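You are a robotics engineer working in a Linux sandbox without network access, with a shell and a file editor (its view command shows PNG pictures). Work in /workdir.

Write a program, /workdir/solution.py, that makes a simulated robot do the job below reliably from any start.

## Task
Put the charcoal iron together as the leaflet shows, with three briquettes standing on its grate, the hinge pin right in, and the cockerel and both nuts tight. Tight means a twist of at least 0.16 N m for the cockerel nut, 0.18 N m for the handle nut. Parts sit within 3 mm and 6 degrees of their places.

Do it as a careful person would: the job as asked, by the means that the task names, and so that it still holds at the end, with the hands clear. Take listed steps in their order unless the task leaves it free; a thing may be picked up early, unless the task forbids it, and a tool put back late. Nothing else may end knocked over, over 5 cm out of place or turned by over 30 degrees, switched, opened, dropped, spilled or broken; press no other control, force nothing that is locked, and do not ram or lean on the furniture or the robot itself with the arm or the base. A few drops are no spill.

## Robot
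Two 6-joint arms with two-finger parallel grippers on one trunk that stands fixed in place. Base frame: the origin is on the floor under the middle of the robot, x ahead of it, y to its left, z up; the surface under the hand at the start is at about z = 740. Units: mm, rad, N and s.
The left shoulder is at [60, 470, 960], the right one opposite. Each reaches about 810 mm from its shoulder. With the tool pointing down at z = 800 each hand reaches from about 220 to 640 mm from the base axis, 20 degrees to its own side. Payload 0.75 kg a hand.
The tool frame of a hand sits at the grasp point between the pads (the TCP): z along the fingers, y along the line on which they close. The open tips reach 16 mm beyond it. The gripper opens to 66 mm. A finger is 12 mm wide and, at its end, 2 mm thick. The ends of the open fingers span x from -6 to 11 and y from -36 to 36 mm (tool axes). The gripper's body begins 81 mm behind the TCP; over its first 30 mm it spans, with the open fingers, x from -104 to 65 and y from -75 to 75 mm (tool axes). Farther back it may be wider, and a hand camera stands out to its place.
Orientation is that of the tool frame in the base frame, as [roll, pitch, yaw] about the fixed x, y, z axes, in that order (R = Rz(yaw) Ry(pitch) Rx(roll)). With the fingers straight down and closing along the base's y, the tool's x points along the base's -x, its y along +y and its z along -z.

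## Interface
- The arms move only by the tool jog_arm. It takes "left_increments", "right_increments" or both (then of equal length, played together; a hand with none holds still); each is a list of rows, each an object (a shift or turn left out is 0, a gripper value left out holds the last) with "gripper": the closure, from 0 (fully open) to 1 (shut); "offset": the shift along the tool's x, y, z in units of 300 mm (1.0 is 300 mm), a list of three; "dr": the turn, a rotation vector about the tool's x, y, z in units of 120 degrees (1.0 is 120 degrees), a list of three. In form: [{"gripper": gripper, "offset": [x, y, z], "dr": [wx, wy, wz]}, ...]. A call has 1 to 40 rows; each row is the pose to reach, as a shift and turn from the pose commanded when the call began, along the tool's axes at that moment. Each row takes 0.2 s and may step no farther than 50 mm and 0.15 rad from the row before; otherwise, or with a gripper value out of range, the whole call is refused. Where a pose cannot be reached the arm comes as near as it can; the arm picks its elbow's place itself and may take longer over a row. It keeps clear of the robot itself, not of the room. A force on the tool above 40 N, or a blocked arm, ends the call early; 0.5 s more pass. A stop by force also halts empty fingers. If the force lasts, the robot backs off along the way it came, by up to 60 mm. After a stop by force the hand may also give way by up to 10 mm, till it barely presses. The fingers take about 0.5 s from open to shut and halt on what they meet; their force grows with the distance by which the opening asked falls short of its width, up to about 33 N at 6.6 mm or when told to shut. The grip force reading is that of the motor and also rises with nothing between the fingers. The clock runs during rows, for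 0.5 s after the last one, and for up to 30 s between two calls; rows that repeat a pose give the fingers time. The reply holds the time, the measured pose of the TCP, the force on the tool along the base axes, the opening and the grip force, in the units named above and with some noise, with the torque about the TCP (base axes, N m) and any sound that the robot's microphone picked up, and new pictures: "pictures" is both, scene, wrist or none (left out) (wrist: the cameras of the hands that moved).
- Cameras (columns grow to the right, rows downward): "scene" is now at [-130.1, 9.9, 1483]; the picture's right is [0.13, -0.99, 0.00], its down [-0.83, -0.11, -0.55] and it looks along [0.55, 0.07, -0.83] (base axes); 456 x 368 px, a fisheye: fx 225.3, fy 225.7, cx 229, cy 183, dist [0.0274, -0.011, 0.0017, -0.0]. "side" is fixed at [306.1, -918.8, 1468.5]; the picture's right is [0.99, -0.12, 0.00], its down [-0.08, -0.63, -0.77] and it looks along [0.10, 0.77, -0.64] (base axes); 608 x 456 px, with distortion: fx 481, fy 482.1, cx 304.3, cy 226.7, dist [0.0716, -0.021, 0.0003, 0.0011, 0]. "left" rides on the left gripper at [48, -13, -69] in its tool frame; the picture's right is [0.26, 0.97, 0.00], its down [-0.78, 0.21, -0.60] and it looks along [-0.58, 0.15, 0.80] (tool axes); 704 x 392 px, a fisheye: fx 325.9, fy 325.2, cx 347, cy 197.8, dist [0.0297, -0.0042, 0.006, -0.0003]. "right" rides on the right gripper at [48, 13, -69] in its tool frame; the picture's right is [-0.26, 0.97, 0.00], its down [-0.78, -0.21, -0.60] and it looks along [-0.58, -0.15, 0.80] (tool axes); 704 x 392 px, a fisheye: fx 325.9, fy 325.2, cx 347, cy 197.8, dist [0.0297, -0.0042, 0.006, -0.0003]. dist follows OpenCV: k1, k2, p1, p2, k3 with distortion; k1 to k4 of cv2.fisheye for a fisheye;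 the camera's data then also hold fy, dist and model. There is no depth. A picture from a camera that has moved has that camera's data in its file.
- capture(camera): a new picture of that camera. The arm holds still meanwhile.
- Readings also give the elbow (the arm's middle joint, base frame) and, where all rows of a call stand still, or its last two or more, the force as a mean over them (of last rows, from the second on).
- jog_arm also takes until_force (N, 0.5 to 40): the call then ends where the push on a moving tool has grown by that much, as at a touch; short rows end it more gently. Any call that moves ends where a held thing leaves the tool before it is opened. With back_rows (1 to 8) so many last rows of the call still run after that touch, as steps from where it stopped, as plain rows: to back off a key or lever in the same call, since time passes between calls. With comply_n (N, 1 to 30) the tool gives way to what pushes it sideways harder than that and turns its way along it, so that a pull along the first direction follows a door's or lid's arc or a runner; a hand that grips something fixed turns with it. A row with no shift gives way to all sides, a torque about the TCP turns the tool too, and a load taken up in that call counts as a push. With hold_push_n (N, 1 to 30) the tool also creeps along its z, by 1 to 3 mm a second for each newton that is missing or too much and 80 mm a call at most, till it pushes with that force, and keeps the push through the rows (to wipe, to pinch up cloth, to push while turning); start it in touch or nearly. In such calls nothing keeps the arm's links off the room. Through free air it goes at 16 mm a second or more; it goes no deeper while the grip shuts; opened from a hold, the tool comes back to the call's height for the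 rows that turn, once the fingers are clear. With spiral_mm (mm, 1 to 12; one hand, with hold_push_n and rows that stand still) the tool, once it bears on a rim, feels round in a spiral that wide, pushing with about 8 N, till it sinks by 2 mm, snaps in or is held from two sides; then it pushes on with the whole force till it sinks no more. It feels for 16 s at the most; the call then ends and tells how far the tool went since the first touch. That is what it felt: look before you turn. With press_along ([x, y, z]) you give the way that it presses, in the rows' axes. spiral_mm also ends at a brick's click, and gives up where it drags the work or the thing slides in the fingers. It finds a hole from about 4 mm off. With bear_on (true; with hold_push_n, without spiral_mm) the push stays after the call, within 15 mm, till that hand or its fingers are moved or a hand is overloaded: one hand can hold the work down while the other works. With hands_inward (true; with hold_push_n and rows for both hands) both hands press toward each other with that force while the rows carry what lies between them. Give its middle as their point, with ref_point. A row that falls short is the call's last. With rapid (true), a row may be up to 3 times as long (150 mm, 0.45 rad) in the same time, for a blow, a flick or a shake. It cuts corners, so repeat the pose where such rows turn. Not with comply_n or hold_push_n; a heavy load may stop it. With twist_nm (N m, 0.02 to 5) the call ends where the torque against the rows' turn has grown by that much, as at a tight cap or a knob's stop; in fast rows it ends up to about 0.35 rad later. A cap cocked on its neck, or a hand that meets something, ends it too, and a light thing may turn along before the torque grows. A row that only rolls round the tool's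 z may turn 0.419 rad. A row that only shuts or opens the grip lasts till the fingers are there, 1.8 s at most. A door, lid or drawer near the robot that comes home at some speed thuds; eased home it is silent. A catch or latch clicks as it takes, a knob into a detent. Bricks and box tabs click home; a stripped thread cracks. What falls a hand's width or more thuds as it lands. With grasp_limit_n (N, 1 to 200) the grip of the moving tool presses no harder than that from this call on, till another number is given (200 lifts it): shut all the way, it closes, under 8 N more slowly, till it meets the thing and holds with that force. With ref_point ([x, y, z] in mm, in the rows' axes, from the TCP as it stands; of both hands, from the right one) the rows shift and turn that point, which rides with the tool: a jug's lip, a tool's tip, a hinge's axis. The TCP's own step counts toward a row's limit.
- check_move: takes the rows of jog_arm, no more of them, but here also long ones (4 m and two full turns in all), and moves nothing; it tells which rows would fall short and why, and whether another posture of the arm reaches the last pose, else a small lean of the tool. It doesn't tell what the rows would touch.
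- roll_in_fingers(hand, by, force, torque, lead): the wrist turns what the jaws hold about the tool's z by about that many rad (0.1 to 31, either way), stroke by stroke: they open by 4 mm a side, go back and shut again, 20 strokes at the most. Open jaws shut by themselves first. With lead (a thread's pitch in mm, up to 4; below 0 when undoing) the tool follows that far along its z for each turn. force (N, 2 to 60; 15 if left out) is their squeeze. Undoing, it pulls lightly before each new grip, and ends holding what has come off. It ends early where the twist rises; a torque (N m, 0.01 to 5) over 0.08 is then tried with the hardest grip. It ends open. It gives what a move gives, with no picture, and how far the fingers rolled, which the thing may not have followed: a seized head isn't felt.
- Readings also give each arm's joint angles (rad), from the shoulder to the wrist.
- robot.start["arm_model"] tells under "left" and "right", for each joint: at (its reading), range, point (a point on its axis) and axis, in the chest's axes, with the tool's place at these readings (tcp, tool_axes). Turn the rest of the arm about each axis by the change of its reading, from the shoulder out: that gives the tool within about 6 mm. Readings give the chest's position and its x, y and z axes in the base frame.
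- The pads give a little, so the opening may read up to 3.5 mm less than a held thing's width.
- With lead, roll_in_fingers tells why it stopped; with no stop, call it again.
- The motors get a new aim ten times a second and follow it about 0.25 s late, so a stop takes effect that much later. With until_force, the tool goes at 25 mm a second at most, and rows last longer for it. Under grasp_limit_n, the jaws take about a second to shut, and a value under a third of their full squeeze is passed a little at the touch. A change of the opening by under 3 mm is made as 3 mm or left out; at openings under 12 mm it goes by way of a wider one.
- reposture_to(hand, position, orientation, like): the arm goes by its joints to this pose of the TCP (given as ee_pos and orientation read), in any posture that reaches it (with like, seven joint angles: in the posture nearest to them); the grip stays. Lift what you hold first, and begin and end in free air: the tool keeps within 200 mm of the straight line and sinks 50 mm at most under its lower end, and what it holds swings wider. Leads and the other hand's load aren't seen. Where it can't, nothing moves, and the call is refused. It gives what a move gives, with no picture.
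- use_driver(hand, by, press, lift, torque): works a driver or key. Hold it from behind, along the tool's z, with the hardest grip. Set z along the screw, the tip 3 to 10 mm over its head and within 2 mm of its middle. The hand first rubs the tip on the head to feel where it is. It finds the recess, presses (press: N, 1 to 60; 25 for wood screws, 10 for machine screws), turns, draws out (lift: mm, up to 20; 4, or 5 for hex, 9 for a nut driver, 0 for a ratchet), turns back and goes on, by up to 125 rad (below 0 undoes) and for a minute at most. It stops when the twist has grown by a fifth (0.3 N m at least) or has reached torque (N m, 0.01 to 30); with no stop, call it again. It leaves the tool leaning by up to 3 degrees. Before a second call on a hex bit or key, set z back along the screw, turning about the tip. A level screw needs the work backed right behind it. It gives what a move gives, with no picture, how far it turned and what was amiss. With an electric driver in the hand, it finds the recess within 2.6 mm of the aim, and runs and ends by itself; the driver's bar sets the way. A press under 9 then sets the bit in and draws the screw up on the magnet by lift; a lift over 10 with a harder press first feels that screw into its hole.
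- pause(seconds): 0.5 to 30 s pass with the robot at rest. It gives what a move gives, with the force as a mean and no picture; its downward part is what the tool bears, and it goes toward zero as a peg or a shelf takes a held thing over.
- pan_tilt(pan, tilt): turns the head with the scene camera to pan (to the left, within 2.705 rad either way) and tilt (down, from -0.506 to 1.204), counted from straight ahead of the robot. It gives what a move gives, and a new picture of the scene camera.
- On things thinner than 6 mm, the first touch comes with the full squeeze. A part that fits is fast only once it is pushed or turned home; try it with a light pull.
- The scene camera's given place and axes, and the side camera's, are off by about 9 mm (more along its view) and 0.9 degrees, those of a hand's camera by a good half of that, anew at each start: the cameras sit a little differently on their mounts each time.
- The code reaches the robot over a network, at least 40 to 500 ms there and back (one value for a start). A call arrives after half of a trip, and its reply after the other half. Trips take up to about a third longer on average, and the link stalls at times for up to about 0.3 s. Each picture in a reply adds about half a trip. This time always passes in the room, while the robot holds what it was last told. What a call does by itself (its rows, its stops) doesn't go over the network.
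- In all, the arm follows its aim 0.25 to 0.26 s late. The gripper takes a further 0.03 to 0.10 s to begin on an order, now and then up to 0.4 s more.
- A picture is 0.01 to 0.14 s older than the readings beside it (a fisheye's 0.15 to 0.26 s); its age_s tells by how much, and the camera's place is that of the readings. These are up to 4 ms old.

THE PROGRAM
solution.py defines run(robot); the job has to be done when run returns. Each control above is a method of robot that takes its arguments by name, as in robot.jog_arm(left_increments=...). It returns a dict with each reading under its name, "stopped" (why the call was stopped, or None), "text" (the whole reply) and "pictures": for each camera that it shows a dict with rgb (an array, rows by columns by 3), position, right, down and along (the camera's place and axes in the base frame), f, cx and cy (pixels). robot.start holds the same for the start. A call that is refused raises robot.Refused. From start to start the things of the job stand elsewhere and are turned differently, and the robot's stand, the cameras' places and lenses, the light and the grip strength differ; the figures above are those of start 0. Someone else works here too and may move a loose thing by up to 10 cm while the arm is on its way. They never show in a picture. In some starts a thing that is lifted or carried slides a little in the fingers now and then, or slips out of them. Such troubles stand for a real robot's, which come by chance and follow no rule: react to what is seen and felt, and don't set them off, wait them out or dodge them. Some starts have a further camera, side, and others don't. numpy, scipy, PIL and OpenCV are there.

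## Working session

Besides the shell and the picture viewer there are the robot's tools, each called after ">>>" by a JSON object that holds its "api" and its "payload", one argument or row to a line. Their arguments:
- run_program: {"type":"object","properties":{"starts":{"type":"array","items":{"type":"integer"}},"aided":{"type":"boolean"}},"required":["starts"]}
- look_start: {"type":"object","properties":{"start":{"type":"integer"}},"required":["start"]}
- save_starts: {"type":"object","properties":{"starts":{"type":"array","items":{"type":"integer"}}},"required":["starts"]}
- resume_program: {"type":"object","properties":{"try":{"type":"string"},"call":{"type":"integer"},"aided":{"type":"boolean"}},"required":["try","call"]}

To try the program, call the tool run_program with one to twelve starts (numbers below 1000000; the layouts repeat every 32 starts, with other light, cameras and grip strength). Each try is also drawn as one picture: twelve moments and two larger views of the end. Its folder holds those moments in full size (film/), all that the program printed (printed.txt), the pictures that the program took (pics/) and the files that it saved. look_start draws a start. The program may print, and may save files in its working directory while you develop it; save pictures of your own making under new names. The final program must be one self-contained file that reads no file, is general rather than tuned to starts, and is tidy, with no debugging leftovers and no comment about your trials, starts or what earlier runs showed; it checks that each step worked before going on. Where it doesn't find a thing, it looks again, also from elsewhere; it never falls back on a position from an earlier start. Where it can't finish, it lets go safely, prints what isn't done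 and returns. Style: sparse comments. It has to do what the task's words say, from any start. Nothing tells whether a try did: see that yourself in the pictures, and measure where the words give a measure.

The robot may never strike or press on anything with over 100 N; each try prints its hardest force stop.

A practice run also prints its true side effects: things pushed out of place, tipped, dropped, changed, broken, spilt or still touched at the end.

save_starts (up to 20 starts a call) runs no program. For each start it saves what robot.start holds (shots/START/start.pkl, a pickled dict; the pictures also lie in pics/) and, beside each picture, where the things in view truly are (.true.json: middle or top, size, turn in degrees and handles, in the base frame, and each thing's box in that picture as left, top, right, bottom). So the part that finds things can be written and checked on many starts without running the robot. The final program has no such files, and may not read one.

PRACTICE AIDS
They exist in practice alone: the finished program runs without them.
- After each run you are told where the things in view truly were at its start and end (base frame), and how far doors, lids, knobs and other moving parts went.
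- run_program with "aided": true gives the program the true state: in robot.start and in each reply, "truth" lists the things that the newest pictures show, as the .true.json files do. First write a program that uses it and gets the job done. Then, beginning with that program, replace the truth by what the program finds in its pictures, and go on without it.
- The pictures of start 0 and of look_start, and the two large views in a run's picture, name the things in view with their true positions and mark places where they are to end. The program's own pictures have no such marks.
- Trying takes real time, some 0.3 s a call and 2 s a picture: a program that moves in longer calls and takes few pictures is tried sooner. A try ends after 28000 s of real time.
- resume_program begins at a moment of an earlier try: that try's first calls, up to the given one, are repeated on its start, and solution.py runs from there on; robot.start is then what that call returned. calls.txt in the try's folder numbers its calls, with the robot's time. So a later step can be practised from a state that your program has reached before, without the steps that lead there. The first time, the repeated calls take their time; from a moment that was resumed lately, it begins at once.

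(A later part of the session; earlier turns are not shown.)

>>> {"api": "run_program", "payload": {
  "starts": [216,217,218,219,220,221,235,264,275,278]
}}

```text
start 216: the program ran to its end; ended at 2008 s after 909 calls; force stops 0; side effects: none; picture: runs/041_start216/film.png
truly, at the start (base frame, mm): charcoal iron body middle [516.0, -4.0, 787.0], turned -92.0 degrees; air shutter middle [388.0, -109.0, 746.0], turned -83.0 degrees; fire grate middle [508.0, 239.0, 768.0], turned -84.0 degrees; charcoal briquette middle [443.0, 458.0, 762.0], turned 169.0 degrees; charcoal briquette middle [748.0, 381.0, 762.0], turned -179.0 degrees; charcoal briquette middle [673.0, 257.0, 762.0], turned 167.0 degrees; iron lid middle [342.0, 199.0, 792.0], turned 87.0 degrees; hinge pin middle [431.0, -370.0, 756.0], turned -90.0 degrees; heat shield middle [542.0, -330.0, 759.0], turned -98.0 degrees; wooden handle middle [619.0, 109.0, 752.0], turned -77.0 degrees; short sleeve middle [319.0, 16.0, 750.0], turned 145.0 degrees; long sleeve middle [378.0, -288.0, 767.0], turned -168.0 degrees; short sleeve middle [306.0, -132.0, 750.0], turned 123.0 degrees; long sleeve middle [390.0, -463.0, 759.0], turned -23.0 degrees; cockerel nut middle [450.0, -494.0, 749.0], turned -85.0 degrees; handle nut middle [516.0, -453.0, 747.0], turned -34.0 degrees
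truly, at the end (base frame, mm): charcoal iron body middle [377.0, -85.0, 787.0], turned -4.0 degrees; air shutter middle [272.0, -76.0, 779.0], turned -4.0 degrees; fire grate middle [365.0, -84.0, 780.0], turned -4.0 degrees; charcoal briquette middle [361.0, -85.0, 783.0], turned 116.0 degrees; charcoal briquette middle [313.0, -78.0, 783.0], turned 116.0 degrees; charcoal briquette middle [408.0, -87.0, 783.0], turned -64.0 degrees; iron lid middle [378.0, -85.0, 870.0], turned -5.0 degrees; hinge pin middle [266.0, -82.0, 825.0], turned -4.0 degrees; heat shield middle [364.0, -84.0, 842.0], turned 175.0 degrees; wooden handle middle [364.0, -84.0, 893.0], turned 175.0 degrees; short sleeve middle [310.0, -79.0, 831.0], turned 34.0 degrees; long sleeve middle [309.0, -80.0, 862.0], turned -144.0 degrees; short sleeve middle [418.0, -88.0, 831.0], turned 44.0 degrees; long sleeve middle [419.0, -88.0, 862.0], turned -99.0 degrees; cockerel nut middle [467.0, -91.0, 848.0], turned 161.0 degrees; handle nut middle [309.0, -79.0, 912.0], turned 138.0 degrees
FINISHED
fitted 16 calls 909 t 2008.5 cpu 173

start 217: the program ran to its end; ended at 1998 s after 882 calls; force stops 0; side effects: none; picture: runs/041_start217/film.png
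truly, at the start (base frame, mm): charcoal iron body middle [456.0, -38.0, 787.0], turned -92.0 degrees; air shutter middle [570.0, -122.0, 746.0], turned -1.0 degrees; fire grate middle [462.0, 188.0, 768.0], turned 93.0 degrees; charcoal briquette middle [464.0, 344.0, 762.0], turned -77.0 degrees; charcoal briquette middle [566.0, 155.0, 762.0], turned 177.0 degrees; charcoal briquette middle [586.0, 21.0, 762.0], turned -41.0 degrees; iron lid middle [272.0, 156.0, 792.0], turned -93.0 degrees; hinge pin middle [381.0, -420.0, 756.0], turned -90.0 degrees; heat shield middle [567.0, -319.0, 759.0], turned -70.0 degrees; wooden handle middle [280.0, -127.0, 752.0], turned 79.0 degrees; short sleeve middle [356.0, -169.0, 750.0], turned 36.0 degrees; long sleeve middle [454.0, -323.0, 759.0], turned -30.0 degrees; short sleeve middle [317.0, -23.0, 750.0], turned -137.0 degrees; long sleeve middle [399.0, -545.0, 759.0], turned 5.0 degrees; cockerel nut middle [341.0, -563.0, 749.0], turned 179.0 degrees; handle nut middle [526.0, -437.0, 747.0], turned 62.0 degrees
truly, at the end (base frame, mm): charcoal iron body middle [292.0, -28.0, 787.0], turned 93.0 degrees; air shutter middle [299.0, -134.0, 779.0], turned 93.0 degrees; fire grate middle [294.0, -42.0, 780.0], turned 93.0 degrees; charcoal briquette middle [296.0, -92.0, 783.0], turned -147.0 degrees; charcoal briquette middle [293.0, 4.0, 783.0], turned 93.0 degrees; charcoal briquette middle [294.0, -44.0, 783.0], turned -147.0 degrees; iron lid middle [292.0, -26.0, 870.0], turned 93.0 degrees; hinge pin middle [305.0, -138.0, 825.0], turned 93.0 degrees; heat shield middle [292.0, -41.0, 842.0], turned -87.0 degrees; wooden handle middle [293.0, -41.0, 893.0], turned 93.0 degrees; short sleeve middle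 [297.0, -95.0, 831.0], turned -108.0 degrees; long sleeve middle [297.0, -96.0, 862.0], turned 18.0 degrees; short sleeve middle [290.0, 14.0, 831.0], turned -169.0 degrees; long sleeve middle [289.0, 14.0, 862.0], turned -140.0 degrees; cockerel nut middle [287.0, 63.0, 848.0], turned 102.0 degrees; handle nut middle [296.0, -96.0, 912.0], turned -121.0 degrees
76 243s Trying again: the fingers did not get round the body
343 852s Trying again: the hinge pin was not gripped well
426 1047s Trying again: the cockerel did not go on its stud
542 1278s Trying again: the right arm was halted: stopped in row 5 (right hand): the held thing left the tool; the commanded pose is now the measured one
FINISHED
fitted 16 calls 882 t 1997.7 cpu 204

start 218: the program ran to its end; ended at 2202 s after 955 calls; force stops 0; side effects: none; picture: runs/041_start218/film.png
truly, at the start (base frame, mm): charcoal iron body middle [565.0, 8.0, 787.0], turned 178.0 degrees; air shutter middle [680.0, -99.0, 746.0], turned 79.0 degrees; fire grate middle [525.0, 318.0, 768.0], turned -82.0 degrees; charcoal briquette middle [553.0, 497.0, 762.0], turned -58.0 degrees; charcoal briquette middle [655.0, 359.0, 762.0], turned 66.0 degrees; charcoal briquette middle [706.0, 227.0, 762.0], turned 44.0 degrees; iron lid middle [381.0, 349.0, 792.0], turned -88.0 degrees; hinge pin middle [461.0, -281.0, 756.0], turned -90.0 degrees; heat shield middle [597.0, -203.0, 759.0], turned -97.0 degrees; wooden handle middle [523.0, 147.0, 752.0], turned -6.0 degrees; short sleeve middle [425.0, -213.0, 758.0], turned 83.0 degrees; long sleeve middle [402.0, 49.0, 759.0], turned -15.0 degrees; short sleeve middle [558.0, -94.0, 750.0], turned -62.0 degrees; long sleeve middle [304.0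, -148.0, 759.0], turned 138.0 degrees; cockerel nut middle [425.0, -393.0, 749.0], turned -98.0 degrees; handle nut middle [586.0, -371.0, 747.0], turned -20.0 degrees
truly, at the end (base frame, mm): charcoal iron body middle [388.0, 57.0, 787.0], turned 82.0 degrees; air shutter middle [372.0, -47.0, 779.0], turned 82.0 degrees; fire grate middle [387.0, 44.0, 780.0], turned 82.0 degrees; charcoal briquette middle [380.0, -6.0, 783.0], turned -38.0 degrees; charcoal briquette middle [387.0, 42.0, 783.0], turned 141.0 degrees; charcoal briquette middle [394.0, 88.0, 783.0], turned 82.0 degrees; iron lid middle [388.0, 58.0, 870.0], turned 82.0 degrees; hinge pin middle [378.0, -54.0, 825.0], turned 81.0 degrees; heat shield middle [385.0, 45.0, 842.0], turned -98.0 degrees; wooden handle middle [386.0, 43.0, 893.0], turned -98.0 degrees; short sleeve middle [378.0, -10.0, 831.0], turned -179.0 degrees; long sleeve middle [394.0, 98.0, 862.0], turned 32.0 degrees; short sleeve middle [393.0, 99.0, 831.0], turned -91.0 degrees; long sleeve middle [378.0, -11.0, 862.0], turned 76.0 degrees; cockerel nut middle [402.0, 146.0, 848.0], turned -21.0 degrees; handle nut middle [377.0, -11.0, 912.0], turned 138.0 degrees
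FINISHED
fitted 16 calls 955 t 2201.9 cpu 208

start 219: the program ran to its end; ended at 1958 s after 673 calls; force stops 0; side effects: none; picture: runs/041_start219/film.png
truly, at the start (base frame, mm): charcoal iron body middle [615.0, 77.0, 787.0], turned -90.0 degrees; air shutter middle [353.0, 74.0, 746.0], turned 121.0 degrees; fire grate middle [552.0, 361.0, 768.0], turned 98.0 degrees; charcoal briquette middle [595.0, 495.0, 762.0], turned -138.0 degrees; charcoal briquette middle [671.0, 429.0, 762.0], turned 157.0 degrees; charcoal briquette middle [649.0, 237.0, 762.0], turned 18.0 degrees; iron lid middle [390.0, 418.0, 792.0], turned -94.0 degrees; hinge pin middle [460.0, -273.0, 756.0], turned -86.0 degrees; heat shield middle [680.0, -150.0, 759.0], turned -121.0 degrees; wooden handle middle [456.0, 194.0, 752.0], turned -172.0 degrees; short sleeve middle [442.0, 6.0, 750.0], turned 115.0 degrees; long sleeve middle [302.0, -86.0, 747.0], turned -100.0 degrees; short sleeve middle [481.0, -98.0, 758.0], turned -21.0 degrees; long sleeve middle [544.0, -259.0, 759.0], turned -26.0 degrees; cockerel nut middle [351.0, -362.0, 752.0], turned 158.0 degrees; handle nut middle [555.0, -407.0, 747.0], turned 1.0 degrees
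truly, at the end (base frame, mm): charcoal iron body middle [401.0, 51.0, 787.0], turned 64.0 degrees; air shutter middle [355.0, -45.0, 779.0], turned 64.0 degrees; fire grate middle [396.0, 37.0, 780.0], turned 64.0 degrees; charcoal briquette middle [374.0, -5.0, 783.0], turned 64.0 degrees; charcoal briquette middle [395.0, 35.0, 783.0], turned -176.0 degrees; charcoal briquette middle [415.0, 78.0, 783.0], turned 64.0 degrees; iron lid middle [402.0, 51.0, 870.0], turned 64.0 degrees; hinge pin middle [359.0, -53.0, 825.0], turned 64.0 degrees; heat shield middle [680.0, -150.0, 759.0], turned -121.0 degrees; wooden handle middle [544.0, -127.0, 752.0], turned 120.0 degrees; short sleeve middle [453.0, -3.0, 750.0], turned 135.0 degrees; long sleeve middle [453.0, -397.0, 747.0], turned -90.0 degrees; short sleeve middle [372.0, -11.0, 831.0], turned -60.0 degrees; long sleeve middle [544.0, -259.0, 759.0], turned -26.0 degrees; cockerel nut middle [440.0, 132.0, 848.0], turned 48.0 degrees; handle nut middle [555.0, -407.0, 747.0], turned 1.0 degrees
521 1441s Trying again: no way was found to bring the short sleeve to its seat
577 1652s Trying again: no way was found to bring the short sleeve to its seat
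578 1656s Trying again: no way was found to bring the short sleeve to its seat
596 1720s Trying again: no way was found to bring the short sleeve to its seat
616 1789s Trying again: no way was found to bring the short sleeve to its seat
671 1934s Trying again: no way was found to bring the body within reach
671 1934s Trying again: no way was found to bring the body within reach
671 1934s Trying again: no way was found to bring the body within reach
671 1934s Trying again: no way was found to bring the body within reach
671 1934s Trying again: no way was found to bring the body within reach
671 1934s Trying again: no way was found to bring the body within reach
671 1934s Trying again: no way was found to bring the body within reach
671 1934s Trying again: no way was found to bring the body within reach
GAVE UP
fitted 9 calls 673 t 1958.2 cpu 251

start 220: the program ran to its end; ended at 2130 s after 914 calls; force stops 0; side effects: none; picture: runs/041_start220/film.png
truly, at the start (base frame, mm): charcoal iron body middle [571.0, 0.0, 787.0], turned 72.0 degrees; air shutter middle [536.0, -236.0, 746.0], turned -82.0 degrees; fire grate middle [485.0, 265.0, 768.0], turned -89.0 degrees; charcoal briquette middle [545.0, 409.0, 762.0], turned 138.0 degrees; charcoal briquette middle [633.0, 270.0, 762.0], turned -42.0 degrees; charcoal briquette middle [645.0, 176.0, 762.0], turned -37.0 degrees; iron lid middle [324.0, 221.0, 792.0], turned -85.0 degrees; hinge pin middle [431.0, -420.0, 756.0], turned -90.0 degrees; heat shield middle [643.0, -344.0, 759.0], turned -86.0 degrees; wooden handle middle [401.0, -44.0, 752.0], turned -107.0 degrees; short sleeve middle [501.0, -526.0, 750.0], turned -19.0 degrees; long sleeve middle [432.0, -154.0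, 759.0], turned -160.0 degrees; short sleeve middle [268.0, -385.0, 750.0], turned -8.0 degrees; long sleeve middle [270.0, -310.0, 759.0], turned 44.0 degrees; cockerel nut middle [338.0, -488.0, 753.0], turned 28.0 degrees; handle nut middle [505.0, -463.0, 747.0], turned 40.0 degrees
truly, at the end (base frame, mm): charcoal iron body middle [328.0, -92.0, 787.0], turned 96.0 degrees; air shutter middle [340.0, -198.0, 779.0], turned 96.0 degrees; fire grate middle [330.0, -106.0, 780.0], turned 96.0 degrees; charcoal briquette middle [337.0, -157.0, 783.0], turned -144.0 degrees; charcoal briquette middle [330.0, -109.0, 783.0], turned -143.0 degrees; charcoal briquette middle [326.0, -61.0, 783.0], turned 96.0 degrees; iron lid middle [328.0, -92.0, 870.0], turned 96.0 degrees; hinge pin middle [346.0, -203.0, 825.0], turned 97.0 degrees; heat shield middle [329.0, -106.0, 842.0], turned 96.0 degrees; wooden handle middle [329.0, -107.0, 893.0], turned 96.0 degrees; short sleeve middle [323.0, -52.0, 831.0], turned 47.0 degrees; long sleeve middle [336.0, -161.0, 862.0], turned -108.0 degrees; short sleeve middle [336.0, -161.0, 831.0], turned 119.0 degrees; long sleeve middle [324.0, -51.0, 862.0], turned -35.0 degrees; cockerel nut middle [317.0, -3.0, 848.0], turned -177.0 degrees; handle nut middle [336.0, -161.0, 912.0], turned -156.0 degrees
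99 326s Trying again: the shutter seems to have moved
100 328s Trying again: the shutter is not where it was
130 408s Trying again: the shutter has turned in the fingers
132 418s Trying again: the place for the shutter is taken
145 442s Trying again: the shutter did not come down on the table
157 464s Trying again: the shutter did not come down on the table
169 485s Trying again: the shutter did not come down on the table
181 505s Trying again: the shutter did not come down on the table
652 1556s Trying again: no way was found to bring the shield to its seat
FINISHED
fitted 16 calls 914 t 2130.3 cpu 168

start 221: the program ran to its end; ended at 1949 s after 821 calls; force stops 0; side effects: none; picture: runs/041_start221/film.png
truly, at the start (base frame, mm): charcoal iron body middle [548.0, 19.0, 787.0], turned 76.0 degrees; air shutter middle [704.0, -287.0, 746.0], turned -27.0 degrees; fire grate middle [466.0, 409.0, 768.0], turned -12.0 degrees; charcoal briquette middle [618.0, 493.0, 762.0], turned -2.0 degrees; charcoal briquette middle [685.0, 327.0, 762.0], turned -104.0 degrees; charcoal briquette middle [584.0, 186.0, 762.0], turned -2.0 degrees; iron lid middle [307.0, 395.0, 792.0], turned -90.0 degrees; hinge pin middle [398.0, -407.0, 756.0], turned -88.0 degrees; heat shield middle [586.0, -243.0, 759.0], turned -90.0 degrees; wooden handle middle [345.0, -39.0, 752.0], turned 29.0 degrees; short sleeve middle [342.0, -120.0, 750.0], turned -82.0 degrees; long sleeve middle [423.0, -237.0, 767.0], turned -73.0 degrees; short sleeve middle [377.0, -254.0, 758.0], turned 75.0 degrees; long sleeve middle [561.0, -389.0, 759.0], turned -61.0 degrees; cockerel nut middle [293.0, -401.0, 757.0], turned 144.0 degrees; handle nut middle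 [491.0, -492.0, 747.0], turned -61.0 degrees
truly, at the end (base frame, mm): charcoal iron body middle [335.0, -70.0, 787.0], turned 99.0 degrees; air shutter middle [352.0, -174.0, 779.0], turned 99.0 degrees; fire grate middle [339.0, -83.0, 780.0], turned 99.0 degrees; charcoal briquette middle [346.0, -131.0, 783.0], turned -81.0 degrees; charcoal briquette middle [338.0, -85.0, 783.0], turned 159.0 degrees; charcoal briquette middle [332.0, -38.0, 783.0], turned -81.0 degrees; iron lid middle [336.0, -69.0, 870.0], turned 99.0 degrees; hinge pin middle [359.0, -178.0, 825.0], turned 99.0 degrees; heat shield middle [339.0, -83.0, 842.0], turned 99.0 degrees; wooden handle middle [339.0, -82.0, 893.0], turned 99.0 degrees; short sleeve middle [330.0, -29.0, 831.0], turned -73.0 degrees; long sleeve middle [347.0, -137.0, 862.0], turned -50.0 degrees; short sleeve middle [347.0, -137.0, 831.0], turned 80.0 degrees; long sleeve middle [329.0, -30.0, 862.0], turned -20.0 degrees; cockerel nut middle [321.0, 19.0, 848.0], turned -160.0 degrees; handle nut middle [347.0, -138.0, 912.0], turned 101.0 degrees
FINISHED
fitted 16 calls 821 t 1948.7 cpu 182

start 235: the program ran to its end; ended at 2324 s after 965 calls; force stops 0; side effects: none; picture: runs/041_start235/film.png
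truly, at the start (base frame, mm): charcoal iron body middle [455.0, 166.0, 787.0], turned -87.0 degrees; air shutter middle [251.0, -8.0, 746.0], turned 143.0 degrees; fire grate middle [455.0, 440.0, 768.0], turned -107.0 degrees; charcoal briquette middle [454.0, 575.0, 762.0], turned -1.0 degrees; charcoal briquette middle [563.0, 398.0, 762.0], turned -74.0 degrees; charcoal briquette middle [579.0, 258.0, 762.0], turned 82.0 degrees; iron lid middle [286.0, 412.0, 792.0], turned -89.0 degrees; hinge pin middle [397.0, -255.0, 756.0], turned -83.0 degrees; heat shield middle [536.0, -172.0, 759.0], turned -124.0 degrees; wooden handle middle [283.0, 203.0, 752.0], turned 74.0 degrees; short sleeve middle [340.0, 104.0, 750.0], turned 9.0 degrees; long sleeve middle [472.0, 8.0, 759.0], turned 11.0 degrees; short sleeve middle [487.0, -294.0, 750.0], turned 80.0 degrees; long sleeve middle [300.0, -171.0, 767.0], turned 166.0 degrees; cockerel nut middle [405.0, -402.0, 749.0], turned -131.0 degrees; handle nut middle [555.0, -353.0, 747.0], turned 85.0 degrees
truly, at the end (base frame, mm): charcoal iron body middle [295.0, 80.0, 787.0], turned 89.0 degrees; air shutter middle [294.0, -26.0, 779.0], turned 89.0 degrees; fire grate middle [295.0, 66.0, 780.0], turned 89.0 degrees; charcoal briquette middle [295.0, 16.0, 783.0], turned -90.0 degrees; charcoal briquette middle [294.0, 64.0, 783.0], turned -151.0 degrees; charcoal briquette middle [295.0, 109.0, 783.0], turned 149.0 degrees; iron lid middle [295.0, 81.0, 870.0], turned 89.0 degrees; hinge pin middle [299.0, -32.0, 825.0], turned 89.0 degrees; heat shield middle [295.0, 66.0, 842.0], turned -91.0 degrees; wooden handle middle [295.0, 66.0, 893.0], turned -90.0 degrees; short sleeve middle [294.0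, 11.0, 831.0], turned 171.0 degrees; long sleeve middle [295.0, 11.0, 862.0], turned -84.0 degrees; short sleeve middle [296.0, 122.0, 831.0], turned -172.0 degrees; long sleeve middle [296.0, 121.0, 862.0], turned -96.0 degrees; cockerel nut middle [296.0, 171.0, 848.0], turned 52.0 degrees; handle nut middle [294.0, 11.0, 912.0], turned -108.0 degrees
65 224s Trying again: the shutter seems to have moved
66 232s Trying again: the shutter is not where it was
593 1426s Trying again: the left arm was halted: stopped in row 5 (left hand): the held thing left the tool; the commanded pose is now the measured one
639 1574s Trying again: the left arm was halted: stopped in row 9 (left hand): the held thing left the tool; the commanded pose is now the measured one
674 1671s Trying again: the left arm was halted: stopped in row 7 (left hand): the held thing left the tool; the commanded pose is now the measured one
687 1703s Trying again: the left arm was halted: stopped in row 7 (left hand): the held thing left the tool; the commanded pose is now the measured one
697 1743s Trying again: the long sleeve is not where it was
FINISHED
fitted 16 calls 965 t 2324.3 cpu 236

start 264: the program ran to its end; ended at 2295 s after 873 calls; force stops 0; side effects: none; picture: runs/041_start264/film.png
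truly, at the start (base frame, mm): charcoal iron body middle [390.0, 232.0, 787.0], turned -172.0 degrees; air shutter middle [441.0, 6.0, 746.0], turned -108.0 degrees; fire grate middle [488.0, 420.0, 768.0], turned -85.0 degrees; charcoal briquette middle [736.0, 471.0, 762.0], turned 67.0 degrees; charcoal briquette middle [610.0, 368.0, 762.0], turned 92.0 degrees; charcoal briquette middle [584.0, 171.0, 762.0], turned -69.0 degrees; iron lid middle [352.0, 467.0, 792.0], turned 90.0 degrees; hinge pin middle [441.0, -303.0, 756.0], turned -93.0 degrees; heat shield middle [565.0, -160.0, 759.0], turned -85.0 degrees; wooden handle middle [322.0, -3.0, 752.0], turned 95.0 degrees; short sleeve middle [484.0, -67.0, 750.0], turned 33.0 degrees; long sleeve middle [519.0, -14.0, 759.0], turned 86.0 degrees; short sleeve middle [504.0, -201.0, 747.0], turned -87.0 degrees; long sleeve middle [447.0, -237.0, 767.0], turned -87.0 degrees; cockerel nut middle [311.0, -365.0, 753.0], turned -50.0 degrees; handle nut middle [490.0, -411.0, 747.0], turned -161.0 degrees
truly, at the end (base frame, mm): charcoal iron body middle [365.0, -35.0, 787.0], turned -23.0 degrees; air shutter middle [268.0, 7.0, 779.0], turned -23.0 degrees; fire grate middle [354.0, -31.0, 780.0], turned -23.0 degrees; charcoal briquette middle [307.0, -11.0, 783.0], turned 157.0 degrees; charcoal briquette middle [351.0, -29.0, 783.0], turned 37.0 degrees; charcoal briquette middle [395.0, -48.0, 783.0], turned 157.0 degrees; iron lid middle [366.0, -36.0, 870.0], turned -23.0 degrees; hinge pin middle [260.0, 3.0, 825.0], turned -23.0 degrees; heat shield middle [294.0, -59.0, 823.0], turned 82.0 degrees; wooden handle middle [368.0, -453.0, 752.0], turned -1.0 degrees; short sleeve middle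 [302.0, -8.0, 831.0], turned 42.0 degrees; long sleeve middle [519.0, -14.0, 759.0], turned 86.0 degrees; short sleeve middle [404.0, -52.0, 831.0], turned -2.0 degrees; long sleeve middle [447.0, -237.0, 767.0], turned -87.0 degrees; cockerel nut middle [448.0, -70.0, 848.0], turned 170.0 degrees; handle nut middle [490.0, -411.0, 747.0], turned -161.0 degrees
775 1890s Trying again: the right arm was halted: stopped in row 3 (right hand): the held thing left the tool; the commanded pose is now the measured one
792 1966s Trying again: the shield has fallen off
831 2124s Trying again: the shield was not found
871 2287s Trying again: the shield was not found
GAVE UP
fitted 10 calls 873 t 2294.9 cpu 264

start 275: the program ran to its end; ended at 2095 s after 782 calls; force stops 0; side effects: none; picture: runs/041_start275/film.png
truly, at the start (base frame, mm): charcoal iron body middle [494.0, -24.0, 787.0], turned 92.0 degrees; air shutter middle [293.0, -25.0, 746.0], turned -135.0 degrees; fire grate middle [515.0, 301.0, 768.0], turned -4.0 degrees; charcoal briquette middle [604.0, 503.0, 762.0], turned -101.0 degrees; charcoal briquette middle [636.0, 416.0, 762.0], turned -85.0 degrees; charcoal briquette middle [488.0, 169.0, 762.0], turned -29.0 degrees; iron lid middle [327.0, 266.0, 792.0], turned -97.0 degrees; hinge pin middle [431.0, -370.0, 756.0], turned -90.0 degrees; heat shield middle [562.0, -320.0, 759.0], turned -61.0 degrees; wooden handle middle [603.0, -53.0, 752.0], turned -92.0 degrees; short sleeve middle [276.0, -317.0, 750.0], turned -82.0 degrees; long sleeve middle [412.0, -218.0, 767.0], turned -90.0 degrees; short sleeve middle [286.0, -506.0, 750.0], turned -106.0 degrees; long sleeve middle [302.0, -126.0, 759.0],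 turned 112.0 degrees; cockerel nut middle [356.0, -294.0, 758.0], turned -3.0 degrees; handle nut middle [521.0, -431.0, 747.0], turned 133.0 degrees
truly, at the end (base frame, mm): charcoal iron body middle [367.0, -89.0, 787.0], turned 7.0 degrees; air shutter middle [261.0, -102.0, 779.0], turned 7.0 degrees; fire grate middle [354.0, -91.0, 780.0], turned 7.0 degrees; charcoal briquette middle [303.0, -96.0, 783.0], turned -113.0 degrees; charcoal briquette middle [350.0, -91.0, 783.0], turned 127.0 degrees; charcoal briquette middle [398.0, -85.0, 783.0], turned 67.0 degrees; iron lid middle [368.0, -90.0, 870.0], turned 7.0 degrees; hinge pin middle [257.0, -109.0, 825.0], turned 7.0 degrees; heat shield middle [354.0, -91.0, 842.0], turned 7.0 degrees; wooden handle middle [354.0, -91.0, 893.0], turned -173.0 degrees; short sleeve middle [299.0, -98.0, 831.0], turned -47.0 degrees; long sleeve middle [299.0, -98.0, 862.0], turned -63.0 degrees; short sleeve middle [409.0, -84.0, 831.0], turned 174.0 degrees; long sleeve middle [409.0, -85.0, 862.0], turned -47.0 degrees; cockerel nut middle [455.0, -78.0, 848.0], turned 168.0 degrees; handle nut middle [299.0, -98.0, 912.0], turned -54.0 degrees
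FINISHED
fitted 16 calls 782 t 2094.8 cpu 191

start 278: the program ran to its end; ended at 2269 s after 950 calls; force stops 0; side effects: none; picture: runs/041_start278/film.png
truly, at the start (base frame, mm): charcoal iron body middle [525.0, -66.0, 787.0], turned -91.0 degrees; air shutter middle [687.0, -326.0, 746.0], turned -150.0 degrees; fire grate middle [464.0, 212.0, 768.0], turned -89.0 degrees; charcoal briquette middle [713.0, 290.0, 762.0], turned -98.0 degrees; charcoal briquette middle [583.0, 288.0, 762.0], turned 62.0 degrees; charcoal briquette middle [578.0, 97.0, 762.0], turned -32.0 degrees; iron lid middle [324.0, 258.0, 792.0], turned -96.0 degrees; hinge pin middle [411.0, -389.0, 756.0], turned -91.0 degrees; heat shield middle [561.0, -305.0, 759.0], turned -106.0 degrees; wooden handle middle [388.0, -39.0, 752.0], turned 145.0 degrees; short sleeve middle [654.0, -137.0, 750.0], turned -150.0 degrees; long sleeve middle [262.0, -288.0, 747.0], turned -91.0 degrees; short sleeve middle [439.0, -147.0, 750.0], turned -121.0 degrees; long sleeve middle [477.0, -343.0, 747.0], turned -90.0 degrees; cockerel nut middle [337.0, -496.0, 749.0], turned 56.0 degrees; handle nut middle [481.0, -553.0, 747.0], turned 88.0 degrees
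truly, at the end (base frame, mm): charcoal iron body middle [334.0, -47.0, 787.0], turned 87.0 degrees; air shutter middle [330.0, -153.0, 779.0], turned 87.0 degrees; fire grate middle [334.0, -61.0, 780.0], turned 87.0 degrees; charcoal briquette middle [334.0, -109.0, 783.0], turned -92.0 degrees; charcoal briquette middle [334.0, -63.0, 783.0], turned 27.0 degrees; charcoal briquette middle [337.0, -17.0, 783.0], turned 27.0 degrees; iron lid middle [334.0, -46.0, 870.0], turned 87.0 degrees; hinge pin middle [336.0, -159.0, 825.0], turned 88.0 degrees; heat shield middle [334.0, -60.0, 842.0], turned -93.0 degrees; wooden handle middle [333.0, -61.0, 893.0], turned 87.0 degrees; short sleeve middle [336.0, -6.0, 831.0], turned -23.0 degrees; long sleeve middle [331.0, -116.0, 862.0], turned 5.0 degrees; short sleeve middle [331.0, -115.0, 831.0], turned 36.0 degrees; long sleeve middle [336.0, -6.0, 862.0], turned 95.0 degrees; cockerel nut middle [339.0, 44.0, 848.0], turned 51.0 degrees; handle nut middle [336.0, -6.0, 912.0], turned -98.0 degrees
52 191s Trying again: the right arm was halted: stopped in row 8 (right hand): the held thing left the tool; the commanded pose is now the measured one
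142 450s Trying again: the right arm was halted: stopped in row 1 (right hand): the held thing left the tool; the commanded pose is now the measured one
411 1066s Trying again: the place for the cockerel is taken
569 1429s Trying again: the right arm was halted: stopped in row 7 (right hand): the held thing left the tool; the commanded pose is now the measured one
FINISHED
fitted 16 calls 950 t 2269.3 cpu 237
```

```bash
cd /workdir; pkill -f "seq 1 1000"; sort -k2 -n mem.txt | tail -1; awk '$1>=300' runs/041_start219/trace.txt | grep -vE " (look|slide|approach|stroke|drag|close|reached|leap|bear|watch|felt|pulled) " | grep -v "== CK" | cut -c1-200 | head -90
```

```text
04:25:52 2812 0.52 21
301 877s plan long sleeve[307. -81. 802.] r15@[307. -81.] r0@[ 460. -390.]
310 897s drags [363.  71.]89 l[69. -0.]n2->[362.  41.]89c0
325 939s dragged [372.  47.]91 hand [372.  48.]92 plan [362.  41.]89
325 939s drags [372.  47.]91
325 939s plan hinge pin[ 466. -266.  757.] r1@[ 466. -266.] r30@[379. -61.]
334 972s plan hinge pin[ 465. -267.  810.] r0@[ 465. -267.] r30@[379. -61.]
365 1045s seated hinge pin[380. -61. 827.] [-0.1 -1.4  0.1] [ 0.3 -0.   0. ] score0.86 n157 share0.31
365 1045s plan cockerel[ 358. -356.  751.] r14@[ 358. -356.] r0@[ 370. -390.] r40@[ 370. -390.] r60@[580.  60.] l25@[580.  60.] l25@[400. 270.] l0@[400. 270.] l0@[370. 140.]
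375 1080s plan cockerel[ 359. -355.  805.] r15@[ 359. -355.] r3@[ 370. -390.] r40@[ 370. -390.] r60@[580.  60.] l25@[580.  60.] l25@[400. 270.] l0@[400. 270.] l0@[370. 140.]
383 1098s plan cockerel[ 371. -390.  748.] r40@[ 371. -390.] r60@[580.  60.] l25@[580.  60.] l25@[400. 270.] l0@[400. 270.] l0@[370. 140.]
392 1125s plan cockerel[ 371. -389.  803.] r40@[ 371. -389.] r60@[580.  60.] l25@[580.  60.] l25@[400. 270.] l0@[400. 270.] l0@[370. 140.]
401 1149s plan cockerel[580.  61. 767.] l25@[580.  61.] l25@[520. 210.] l0@[520. 210.] l0@[370. 140.]
412 1184s plan cockerel[578.  65. 818.] l24@[578.  65.] l27@[520. 210.] l0@[520. 210.] l0@[370. 140.]
423 1216s plan cockerel[520. 208. 767.] l0@[520. 208.] l0@[370. 140.]
430 1232s plan cockerel[523. 211. 821.] l0@[523. 211.] l3@[370. 140.]
520 1428s seated cockerel[370. 140. 848.] [-1.1  0.7  0.2] [ 0.9  0.5 -1.4] score0.47 n398 share1.00
520 1428s plan short sleeve[446.  13. 750.] NONE
521 1441s lost short sleeve[446.  13. 750.]
521 1441s !! Trying again: no way was found to bring the short sleeve to its seat
522 1446s identify missing ['short sleeve']
523 1453s identify missing ['short sleeve']
524 1459s identify missing ['short sleeve']
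527 1473s identify missing ['short sleeve']
529 1485s identify missing ['short sleeve']
532 1499s identify missing ['short sleeve']
532 1499s plan short sleeve[ 399. -109.  758.] r16@[ 399. -109.] r15@[372. -19.]
541 1524s plan short sleeve[ 400. -109.  811.] r16@[ 400. -109.] r15@[372. -19.]
557 1557s seated short sleeve[371. -19. 831.] [ 0.   0.4 -0.2] [-0.1 -0.2 -0. ] score0.45 n77 share0.82
576 1640s identify missing []
576 1640s plan short sleeve[ 782. -109.  748.] NONE
577 1652s !! Trying again: no way was found to bring the short sleeve to its seat
577 1652s plan short sleeve[785. -99. 748.] NONE
578 1656s !! Trying again: no way was found to bring the short sleeve to its seat
578 1656s drags [371.  46.]91 l[69. -0.]n6->[398. 133.]83c0
592 1700s dragged [399. 131.]82 hand [398. 131.]81 plan [398. 133.]83
592 1700s drags [399. 131.]82
592 1700s plan short sleeve[785. -94. 748.] NONE
596 1720s !! Trying again: no way was found to bring the short sleeve to its seat
596 1720s drags [399. 131.]82 l[69. -0.]n4->[457. 152.]76c0
612 1768s dragged [451. 140.]75 hand [450. 139.]74 plan [457. 152.]76
612 1768s drags [451. 140.]75
612 1768s plan short sleeve[785. -94. 748.] NONE
616 1789s !! Trying again: no way was found to bring the short sleeve to its seat
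616 1789s drags [451. 140.]75 l[69. -0.]n1->[466. 136.]75c0 l[69. -0.]n8->[399.  38.]65c0
632 1835s dragged [463. 132.]77 hand [462. 133.]76 plan [466. 136.]75
632 1835s drags [463. 132.]77 l[69. -0.]n6->[376. 133.]70c0 l[69. -0.]n6->[409.  48.]62c0
645 1869s dragged [366. 131.]70 hand [366. 132.]71 plan [376. 133.]70
645 1869s drags [366. 131.]70 l[69. -0.]n6->[400.  45.]62c0
658 1903s dragged [410.  51.]66 hand [410.  52.]66 plan [400.  45.]62
658 1903s drags [410.  51.]66 l[69. -0.]n1->[396.  49.]65c0
671 1934s dragged [403.  54.]65 hand [404.  53.]65 plan [396.  49.]65
671 1934s !! Trying again: no way was found to bring the body within reach
671 1934s !! Trying again: no way was found to bring the body within reach
671 1934s !! Trying again: no way was found to bring the body within reach
671 1934s !! Trying again: no way was found to bring the body within reach
671 1934s !! Trying again: no way was found to bring the body within reach
671 1934s !! Trying again: no way was found to bring the body within reach
671 1934s !! Trying again: no way was found to bring the body within reach
671 1934s !! Trying again: no way was found to bring the body within reach
```

```bash
cd /workdir; awk '$1>=745' runs/041_start264/trace.txt | cut -c1-190 | head -90
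```

```text
745 1809s look r lid:0.82/0.37[-0.3 -0.3 -0.4][ 0.1 -0.1  0. ] short sleeve:0.46/0.88[ 0.4 -0.2  0.7][-0.6 -0.4 -0.8]
746 1811s approach r gap14.8 F[1. 1. 1.] [-0.1  0.2 -0.3]
747 1812s slide r gap14.8 F[-1. -2.  6.] 94.5 [-0.4 -0.9 -3.1] 3.1
749 1819s felt r gap14.8 F[ 7.  9. -1.] 94.5 [-0.2  0.1  2. ] -2.0
750 1820s slide r gap14.8 F[10. 12.  0.] 90.5 [-0.3 -0.8 -0.1] 0.1
751 1822s slide r gap14.8 F[-0. -1.  4.] 62.3 [-0.3 -0.8 -1.4] 1.4
752 1823s slide r gap14.8 F[-1. -1.  4.] 34.2 [-0.1 -0.9 -0.1] 0.1
753 1825s slide r gap14.8 F[1. 1. 2.] 6.0 [-0.2 -0.5  0.1] -0.1
756 1831s == CK 9 cpu234
757 1832s look r short sleeve:0.41/0.85[ 1.3 -0.3 -8.4][-0.5  1.  -0.4]
757 1832s seated short sleeve[405. -48. 831.] [-0.2 -0.  -0.1] [ 0.  -0.2  0. ] score0.41 n92 share0.85
757 1832s == CK 10 cpu235
757 1832s plan shield[ 568. -155.  759.] r15@[ 568. -155.] r15@[355. -27.]
760 1848s look r shield:0.92/0.71[-0.1 -0.5  0.3][-1.1  0.  -0.3]
761 1851s look r shield:0.94/0.71[-0.4 -0.5  0.2][-0.2  0.1 -0.2]
762 1852s look r shield:0.93/0.69[-0.1 -0.2  0.1][-0.2  0.1 -0. ]
764 1855s reached r gap66.0 F[-3. -1.  2.] [ 0.  -0.2  0.1]
765 1857s close r gap53.4 F[-1. -1.  5.] w54
766 1859s look r shield:0.89/0.69[ 0.6 -0.   0. ][-0.3  0.4 -0. ]
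766 1859s == CK 10 cpu236
766 1859s plan shield[ 568. -156.  811.] r15@[ 568. -156.] r15@[355. -27.]
770 1877s leap lid[368. -33. 870.] -18 score0.00 n0 share0.00 False
770 1877s leap lid[368. -33. 870.] 18 score0.20 n50 share0.05 False
770 1877s look r lid:- shield:0.86/0.69[-0.5  0.1 -0. ][-0.1 -0.3  0.1]
771 1881s look r lid:0.66/0.56[ 0.3 -0.  -0.4][-0.3  0.5 -0.2] shield:0.93/0.68[-0.6  0.1 -0. ][-0.3 -0.4 -0. ]
772 1884s look r lid:0.68/0.35[-0.3  0.1 -0.4][ 0.   0.  -0.2] shield:0.85/0.69[-0.1  0.   0. ][-0.1  0.   0. ]
775 1890s !! Trying again: the right arm was halted: stopped in row 3 (right hand): the held thing left the tool; the commanded pose is now the measured one
776 1892s == CK 10 cpu237
777 1893s look r shield:-
777 1893s seated shield[355. -27. 842.] [0. 0. 0.] [0. 0. 0.] score0.01 n349 share0.50
779 1898s look r shield:-
779 1898s seated shield[355. -27. 842.] [0. 0. 0.] [0. 0. 0.] score0.09 n727 share0.96
780 1904s look r shield:-
780 1904s seated shield[355. -27. 842.] [0. 0. 0.] [0. 0. 0.] score0.07 n735 share0.96
780 1904s lost shield[355. -27. 842.]
781 1911s identify missing ['shield']
782 1916s identify missing ['shield']
786 1934s identify missing ['shield']
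786 1934s among shield 0.0 None
788 1945s identify missing ['shield']
788 1945s among shield 0.0 None
790 1954s identify missing ['shield']
790 1954s among shield 0.0 None
792 1966s identify missing ['shield']
792 1966s among shield 0.0 None
792 1966s !! Trying again: the shield has fallen off
792 1966s == CK 10 cpu253
811 2040s identify missing ['shield']
831 2124s identify missing ['shield']
831 2124s !! Trying again: the shield was not found
831 2124s == CK 10 cpu258
851 2204s identify missing ['shield']
871 2287s identify missing ['shield']
871 2287s !! Trying again: the shield was not found
```

```bash
cd /workdir; python3 - <<'E'
import cv2,numpy as np
a=[cv2.imread(f'runs/041_start264/dbg/{n:04d}.jpg') for n in (772,777,779,780)]
b=[cv2.imread(f'runs/041_start219/dbg/{n:04d}.jpg') for n in (521,577)]
ims=[cv2.resize(i,None,fx=.85,fy=.85,interpolation=cv2.INTER_AREA) for i in a+b]
cv2.imwrite('v/a.png',np.vstack([np.hstack(ims[i:i+2]) for i in (0,2,4)]))
E
grep -nE "short sleeve" runs/041_start219/trace.txt | cut -c1-170 | head -30; grep -E "drags|dragged" runs/041_start219/trace.txt | cut -c1-170 | head -20
```

```text
38:71 263s lost short sleeve[486. -90. 758.]
389:520 1428s plan short sleeve[446.  13. 750.] NONE
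390:521 1441s look l short sleeve:-
391:521 1441s lost short sleeve[446.  13. 750.]
392:521 1441s !! Trying again: no way was found to bring the short sleeve to its seat
394:522 1446s identify missing ['short sleeve']
395:523 1453s identify missing ['short sleeve']
396:524 1459s identify missing ['short sleeve']
397:527 1473s identify missing ['short sleeve']
398:529 1485s identify missing ['short sleeve']
399:532 1499s identify missing ['short sleeve']
400:532 1499s plan short sleeve[ 399. -109.  758.] r16@[ 399. -109.] r15@[372. -19.]
401:535 1512s look r short sleeve:0.47/1.00[ -0.6  -0.5 -13.9][-1.1  0.4  0.9]
402:536 1515s look r short sleeve:0.61/1.00[-0.  -0.4 -2.6][-1.  -0.2 -3. ]
403:537 1517s look r short sleeve:0.51/0.67[ 0.7  0.6 -2.3][ 2.5 -0.2 -0.1]
406:541 1524s look r short sleeve:0.67/0.87[-0.1 -0.8 -2.2][0.3 0.1 0.1]
408:541 1524s plan short sleeve[ 400. -109.  811.] r16@[ 400. -109.] r15@[372. -19.]
409:542 1529s look r lid:0.84/0.41[ 0.2 -0.1 -0.6][ 0.4 -0.4 -0.2] short sleeve:0.52/0.79[-0.4 -0.9 -4.3][ 0.5 -0.4  0. ]
410:543 1531s look r lid:0.84/0.38[ 0.   0.  -0.1][ 0.1  0.1 -0.1] short sleeve:0.55/0.78[-0.3 -0.1  0.4][-0.  -0.3 -0.6]
411:544 1533s look r lid:0.82/0.39[-0.3  0.3 -0.5][ 0.1 -0.3 -0.2] short sleeve:0.55/0.77[-0.4 -0.4 -1.9][-0.   0.1  0.2]
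420:557 1557s look r short sleeve:0.45/0.82[ 0.  -1.  -9.9][ 0.3  2.6 -0.1]
421:557 1557s seated short sleeve[371. -19. 831.] [ 0.   0.4 -0.2] [-0.1 -0.2 -0. ] score0.45 n77 share0.82
424:576 1640s plan short sleeve[ 782. -109.  748.] NONE
425:577 1652s look r short sleeve:0.50/0.45[ 1.6  2.9 -6.2][ 0.4 -0.3 -2.8]
426:577 1652s !! Trying again: no way was found to bring the short sleeve to its seat
428:577 1652s plan short sleeve[785. -99. 748.] NONE
429:578 1656s look r short sleeve:0.52/0.46[-1.9  4.  -3.8][3.5 1.6 0.6]
430:578 1656s !! Trying again: no way was found to bring the short sleeve to its seat
446:592 1700s plan short sleeve[785. -94. 748.] NONE
447:596 1720s look r short sleeve:0.52/0.46[-0.7  1.2 -2.3][1.9 0.5 0.4]
22 84s drags [617.  91.]-89 l[ 2. -5.]n14->[516. 137.]-14c2 l[119.  48.]n14->[402. 157.]76c2
41 166s drags [617.  91.]-89 l[ 2. -5.]n14->[516. 137.]-14c1 l[119.  48.]n14->[402. 157.]76c2
62 235s drags [618.  91.]-89 l[ 2. -5.]n14->[516. 137.]-14c0 l[119.  48.]n14->[402. 157.]76c1
83 299s drags [617.  91.]-89 l[ 2. -5.]n16->[500. 131.]-3c0 l[119.  48.]n13->[391. 136.]80c0
98 351s dragged [500. 126.]-5 hand [500. 128.]-4 plan [500. 131.]-3
98 351s drags [500. 126.]-5 l[119.  48.]n13->[391. 135.]78c0
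113 394s dragged [391. 137.]82 hand [390. 136.]81 plan [391. 135.]78
113 394s drags [391. 137.]82
266 763s drags [391. 138.]82 l[69. -0.]n5->[365.  67.]88c0
279 806s dragged [373.  68.]90 hand [374.  67.]91 plan [365.  67.]88
279 806s drags [373.  68.]90 l[69. -0.]n1->[359.  64.]88c0
292 842s dragged [363.  71.]89 hand [364.  70.]90 plan [359.  64.]88
292 842s drags [363.  71.]89 l[69. -0.]n2->[362.  41.]89c1
310 897s drags [363.  71.]89 l[69. -0.]n2->[362.  41.]89c0
325 939s dragged [372.  47.]91 hand [372.  48.]92 plan [362.  41.]89
325 939s drags [372.  47.]91
578 1656s drags [371.  46.]91 l[69. -0.]n6->[398. 133.]83c0
592 1700s dragged [399. 131.]82 hand [398. 131.]81 plan [398. 133.]83
592 1700s drags [399. 131.]82
596 1720s drags [399. 131.]82 l[69. -0.]n4->[457. 152.]76c0
```

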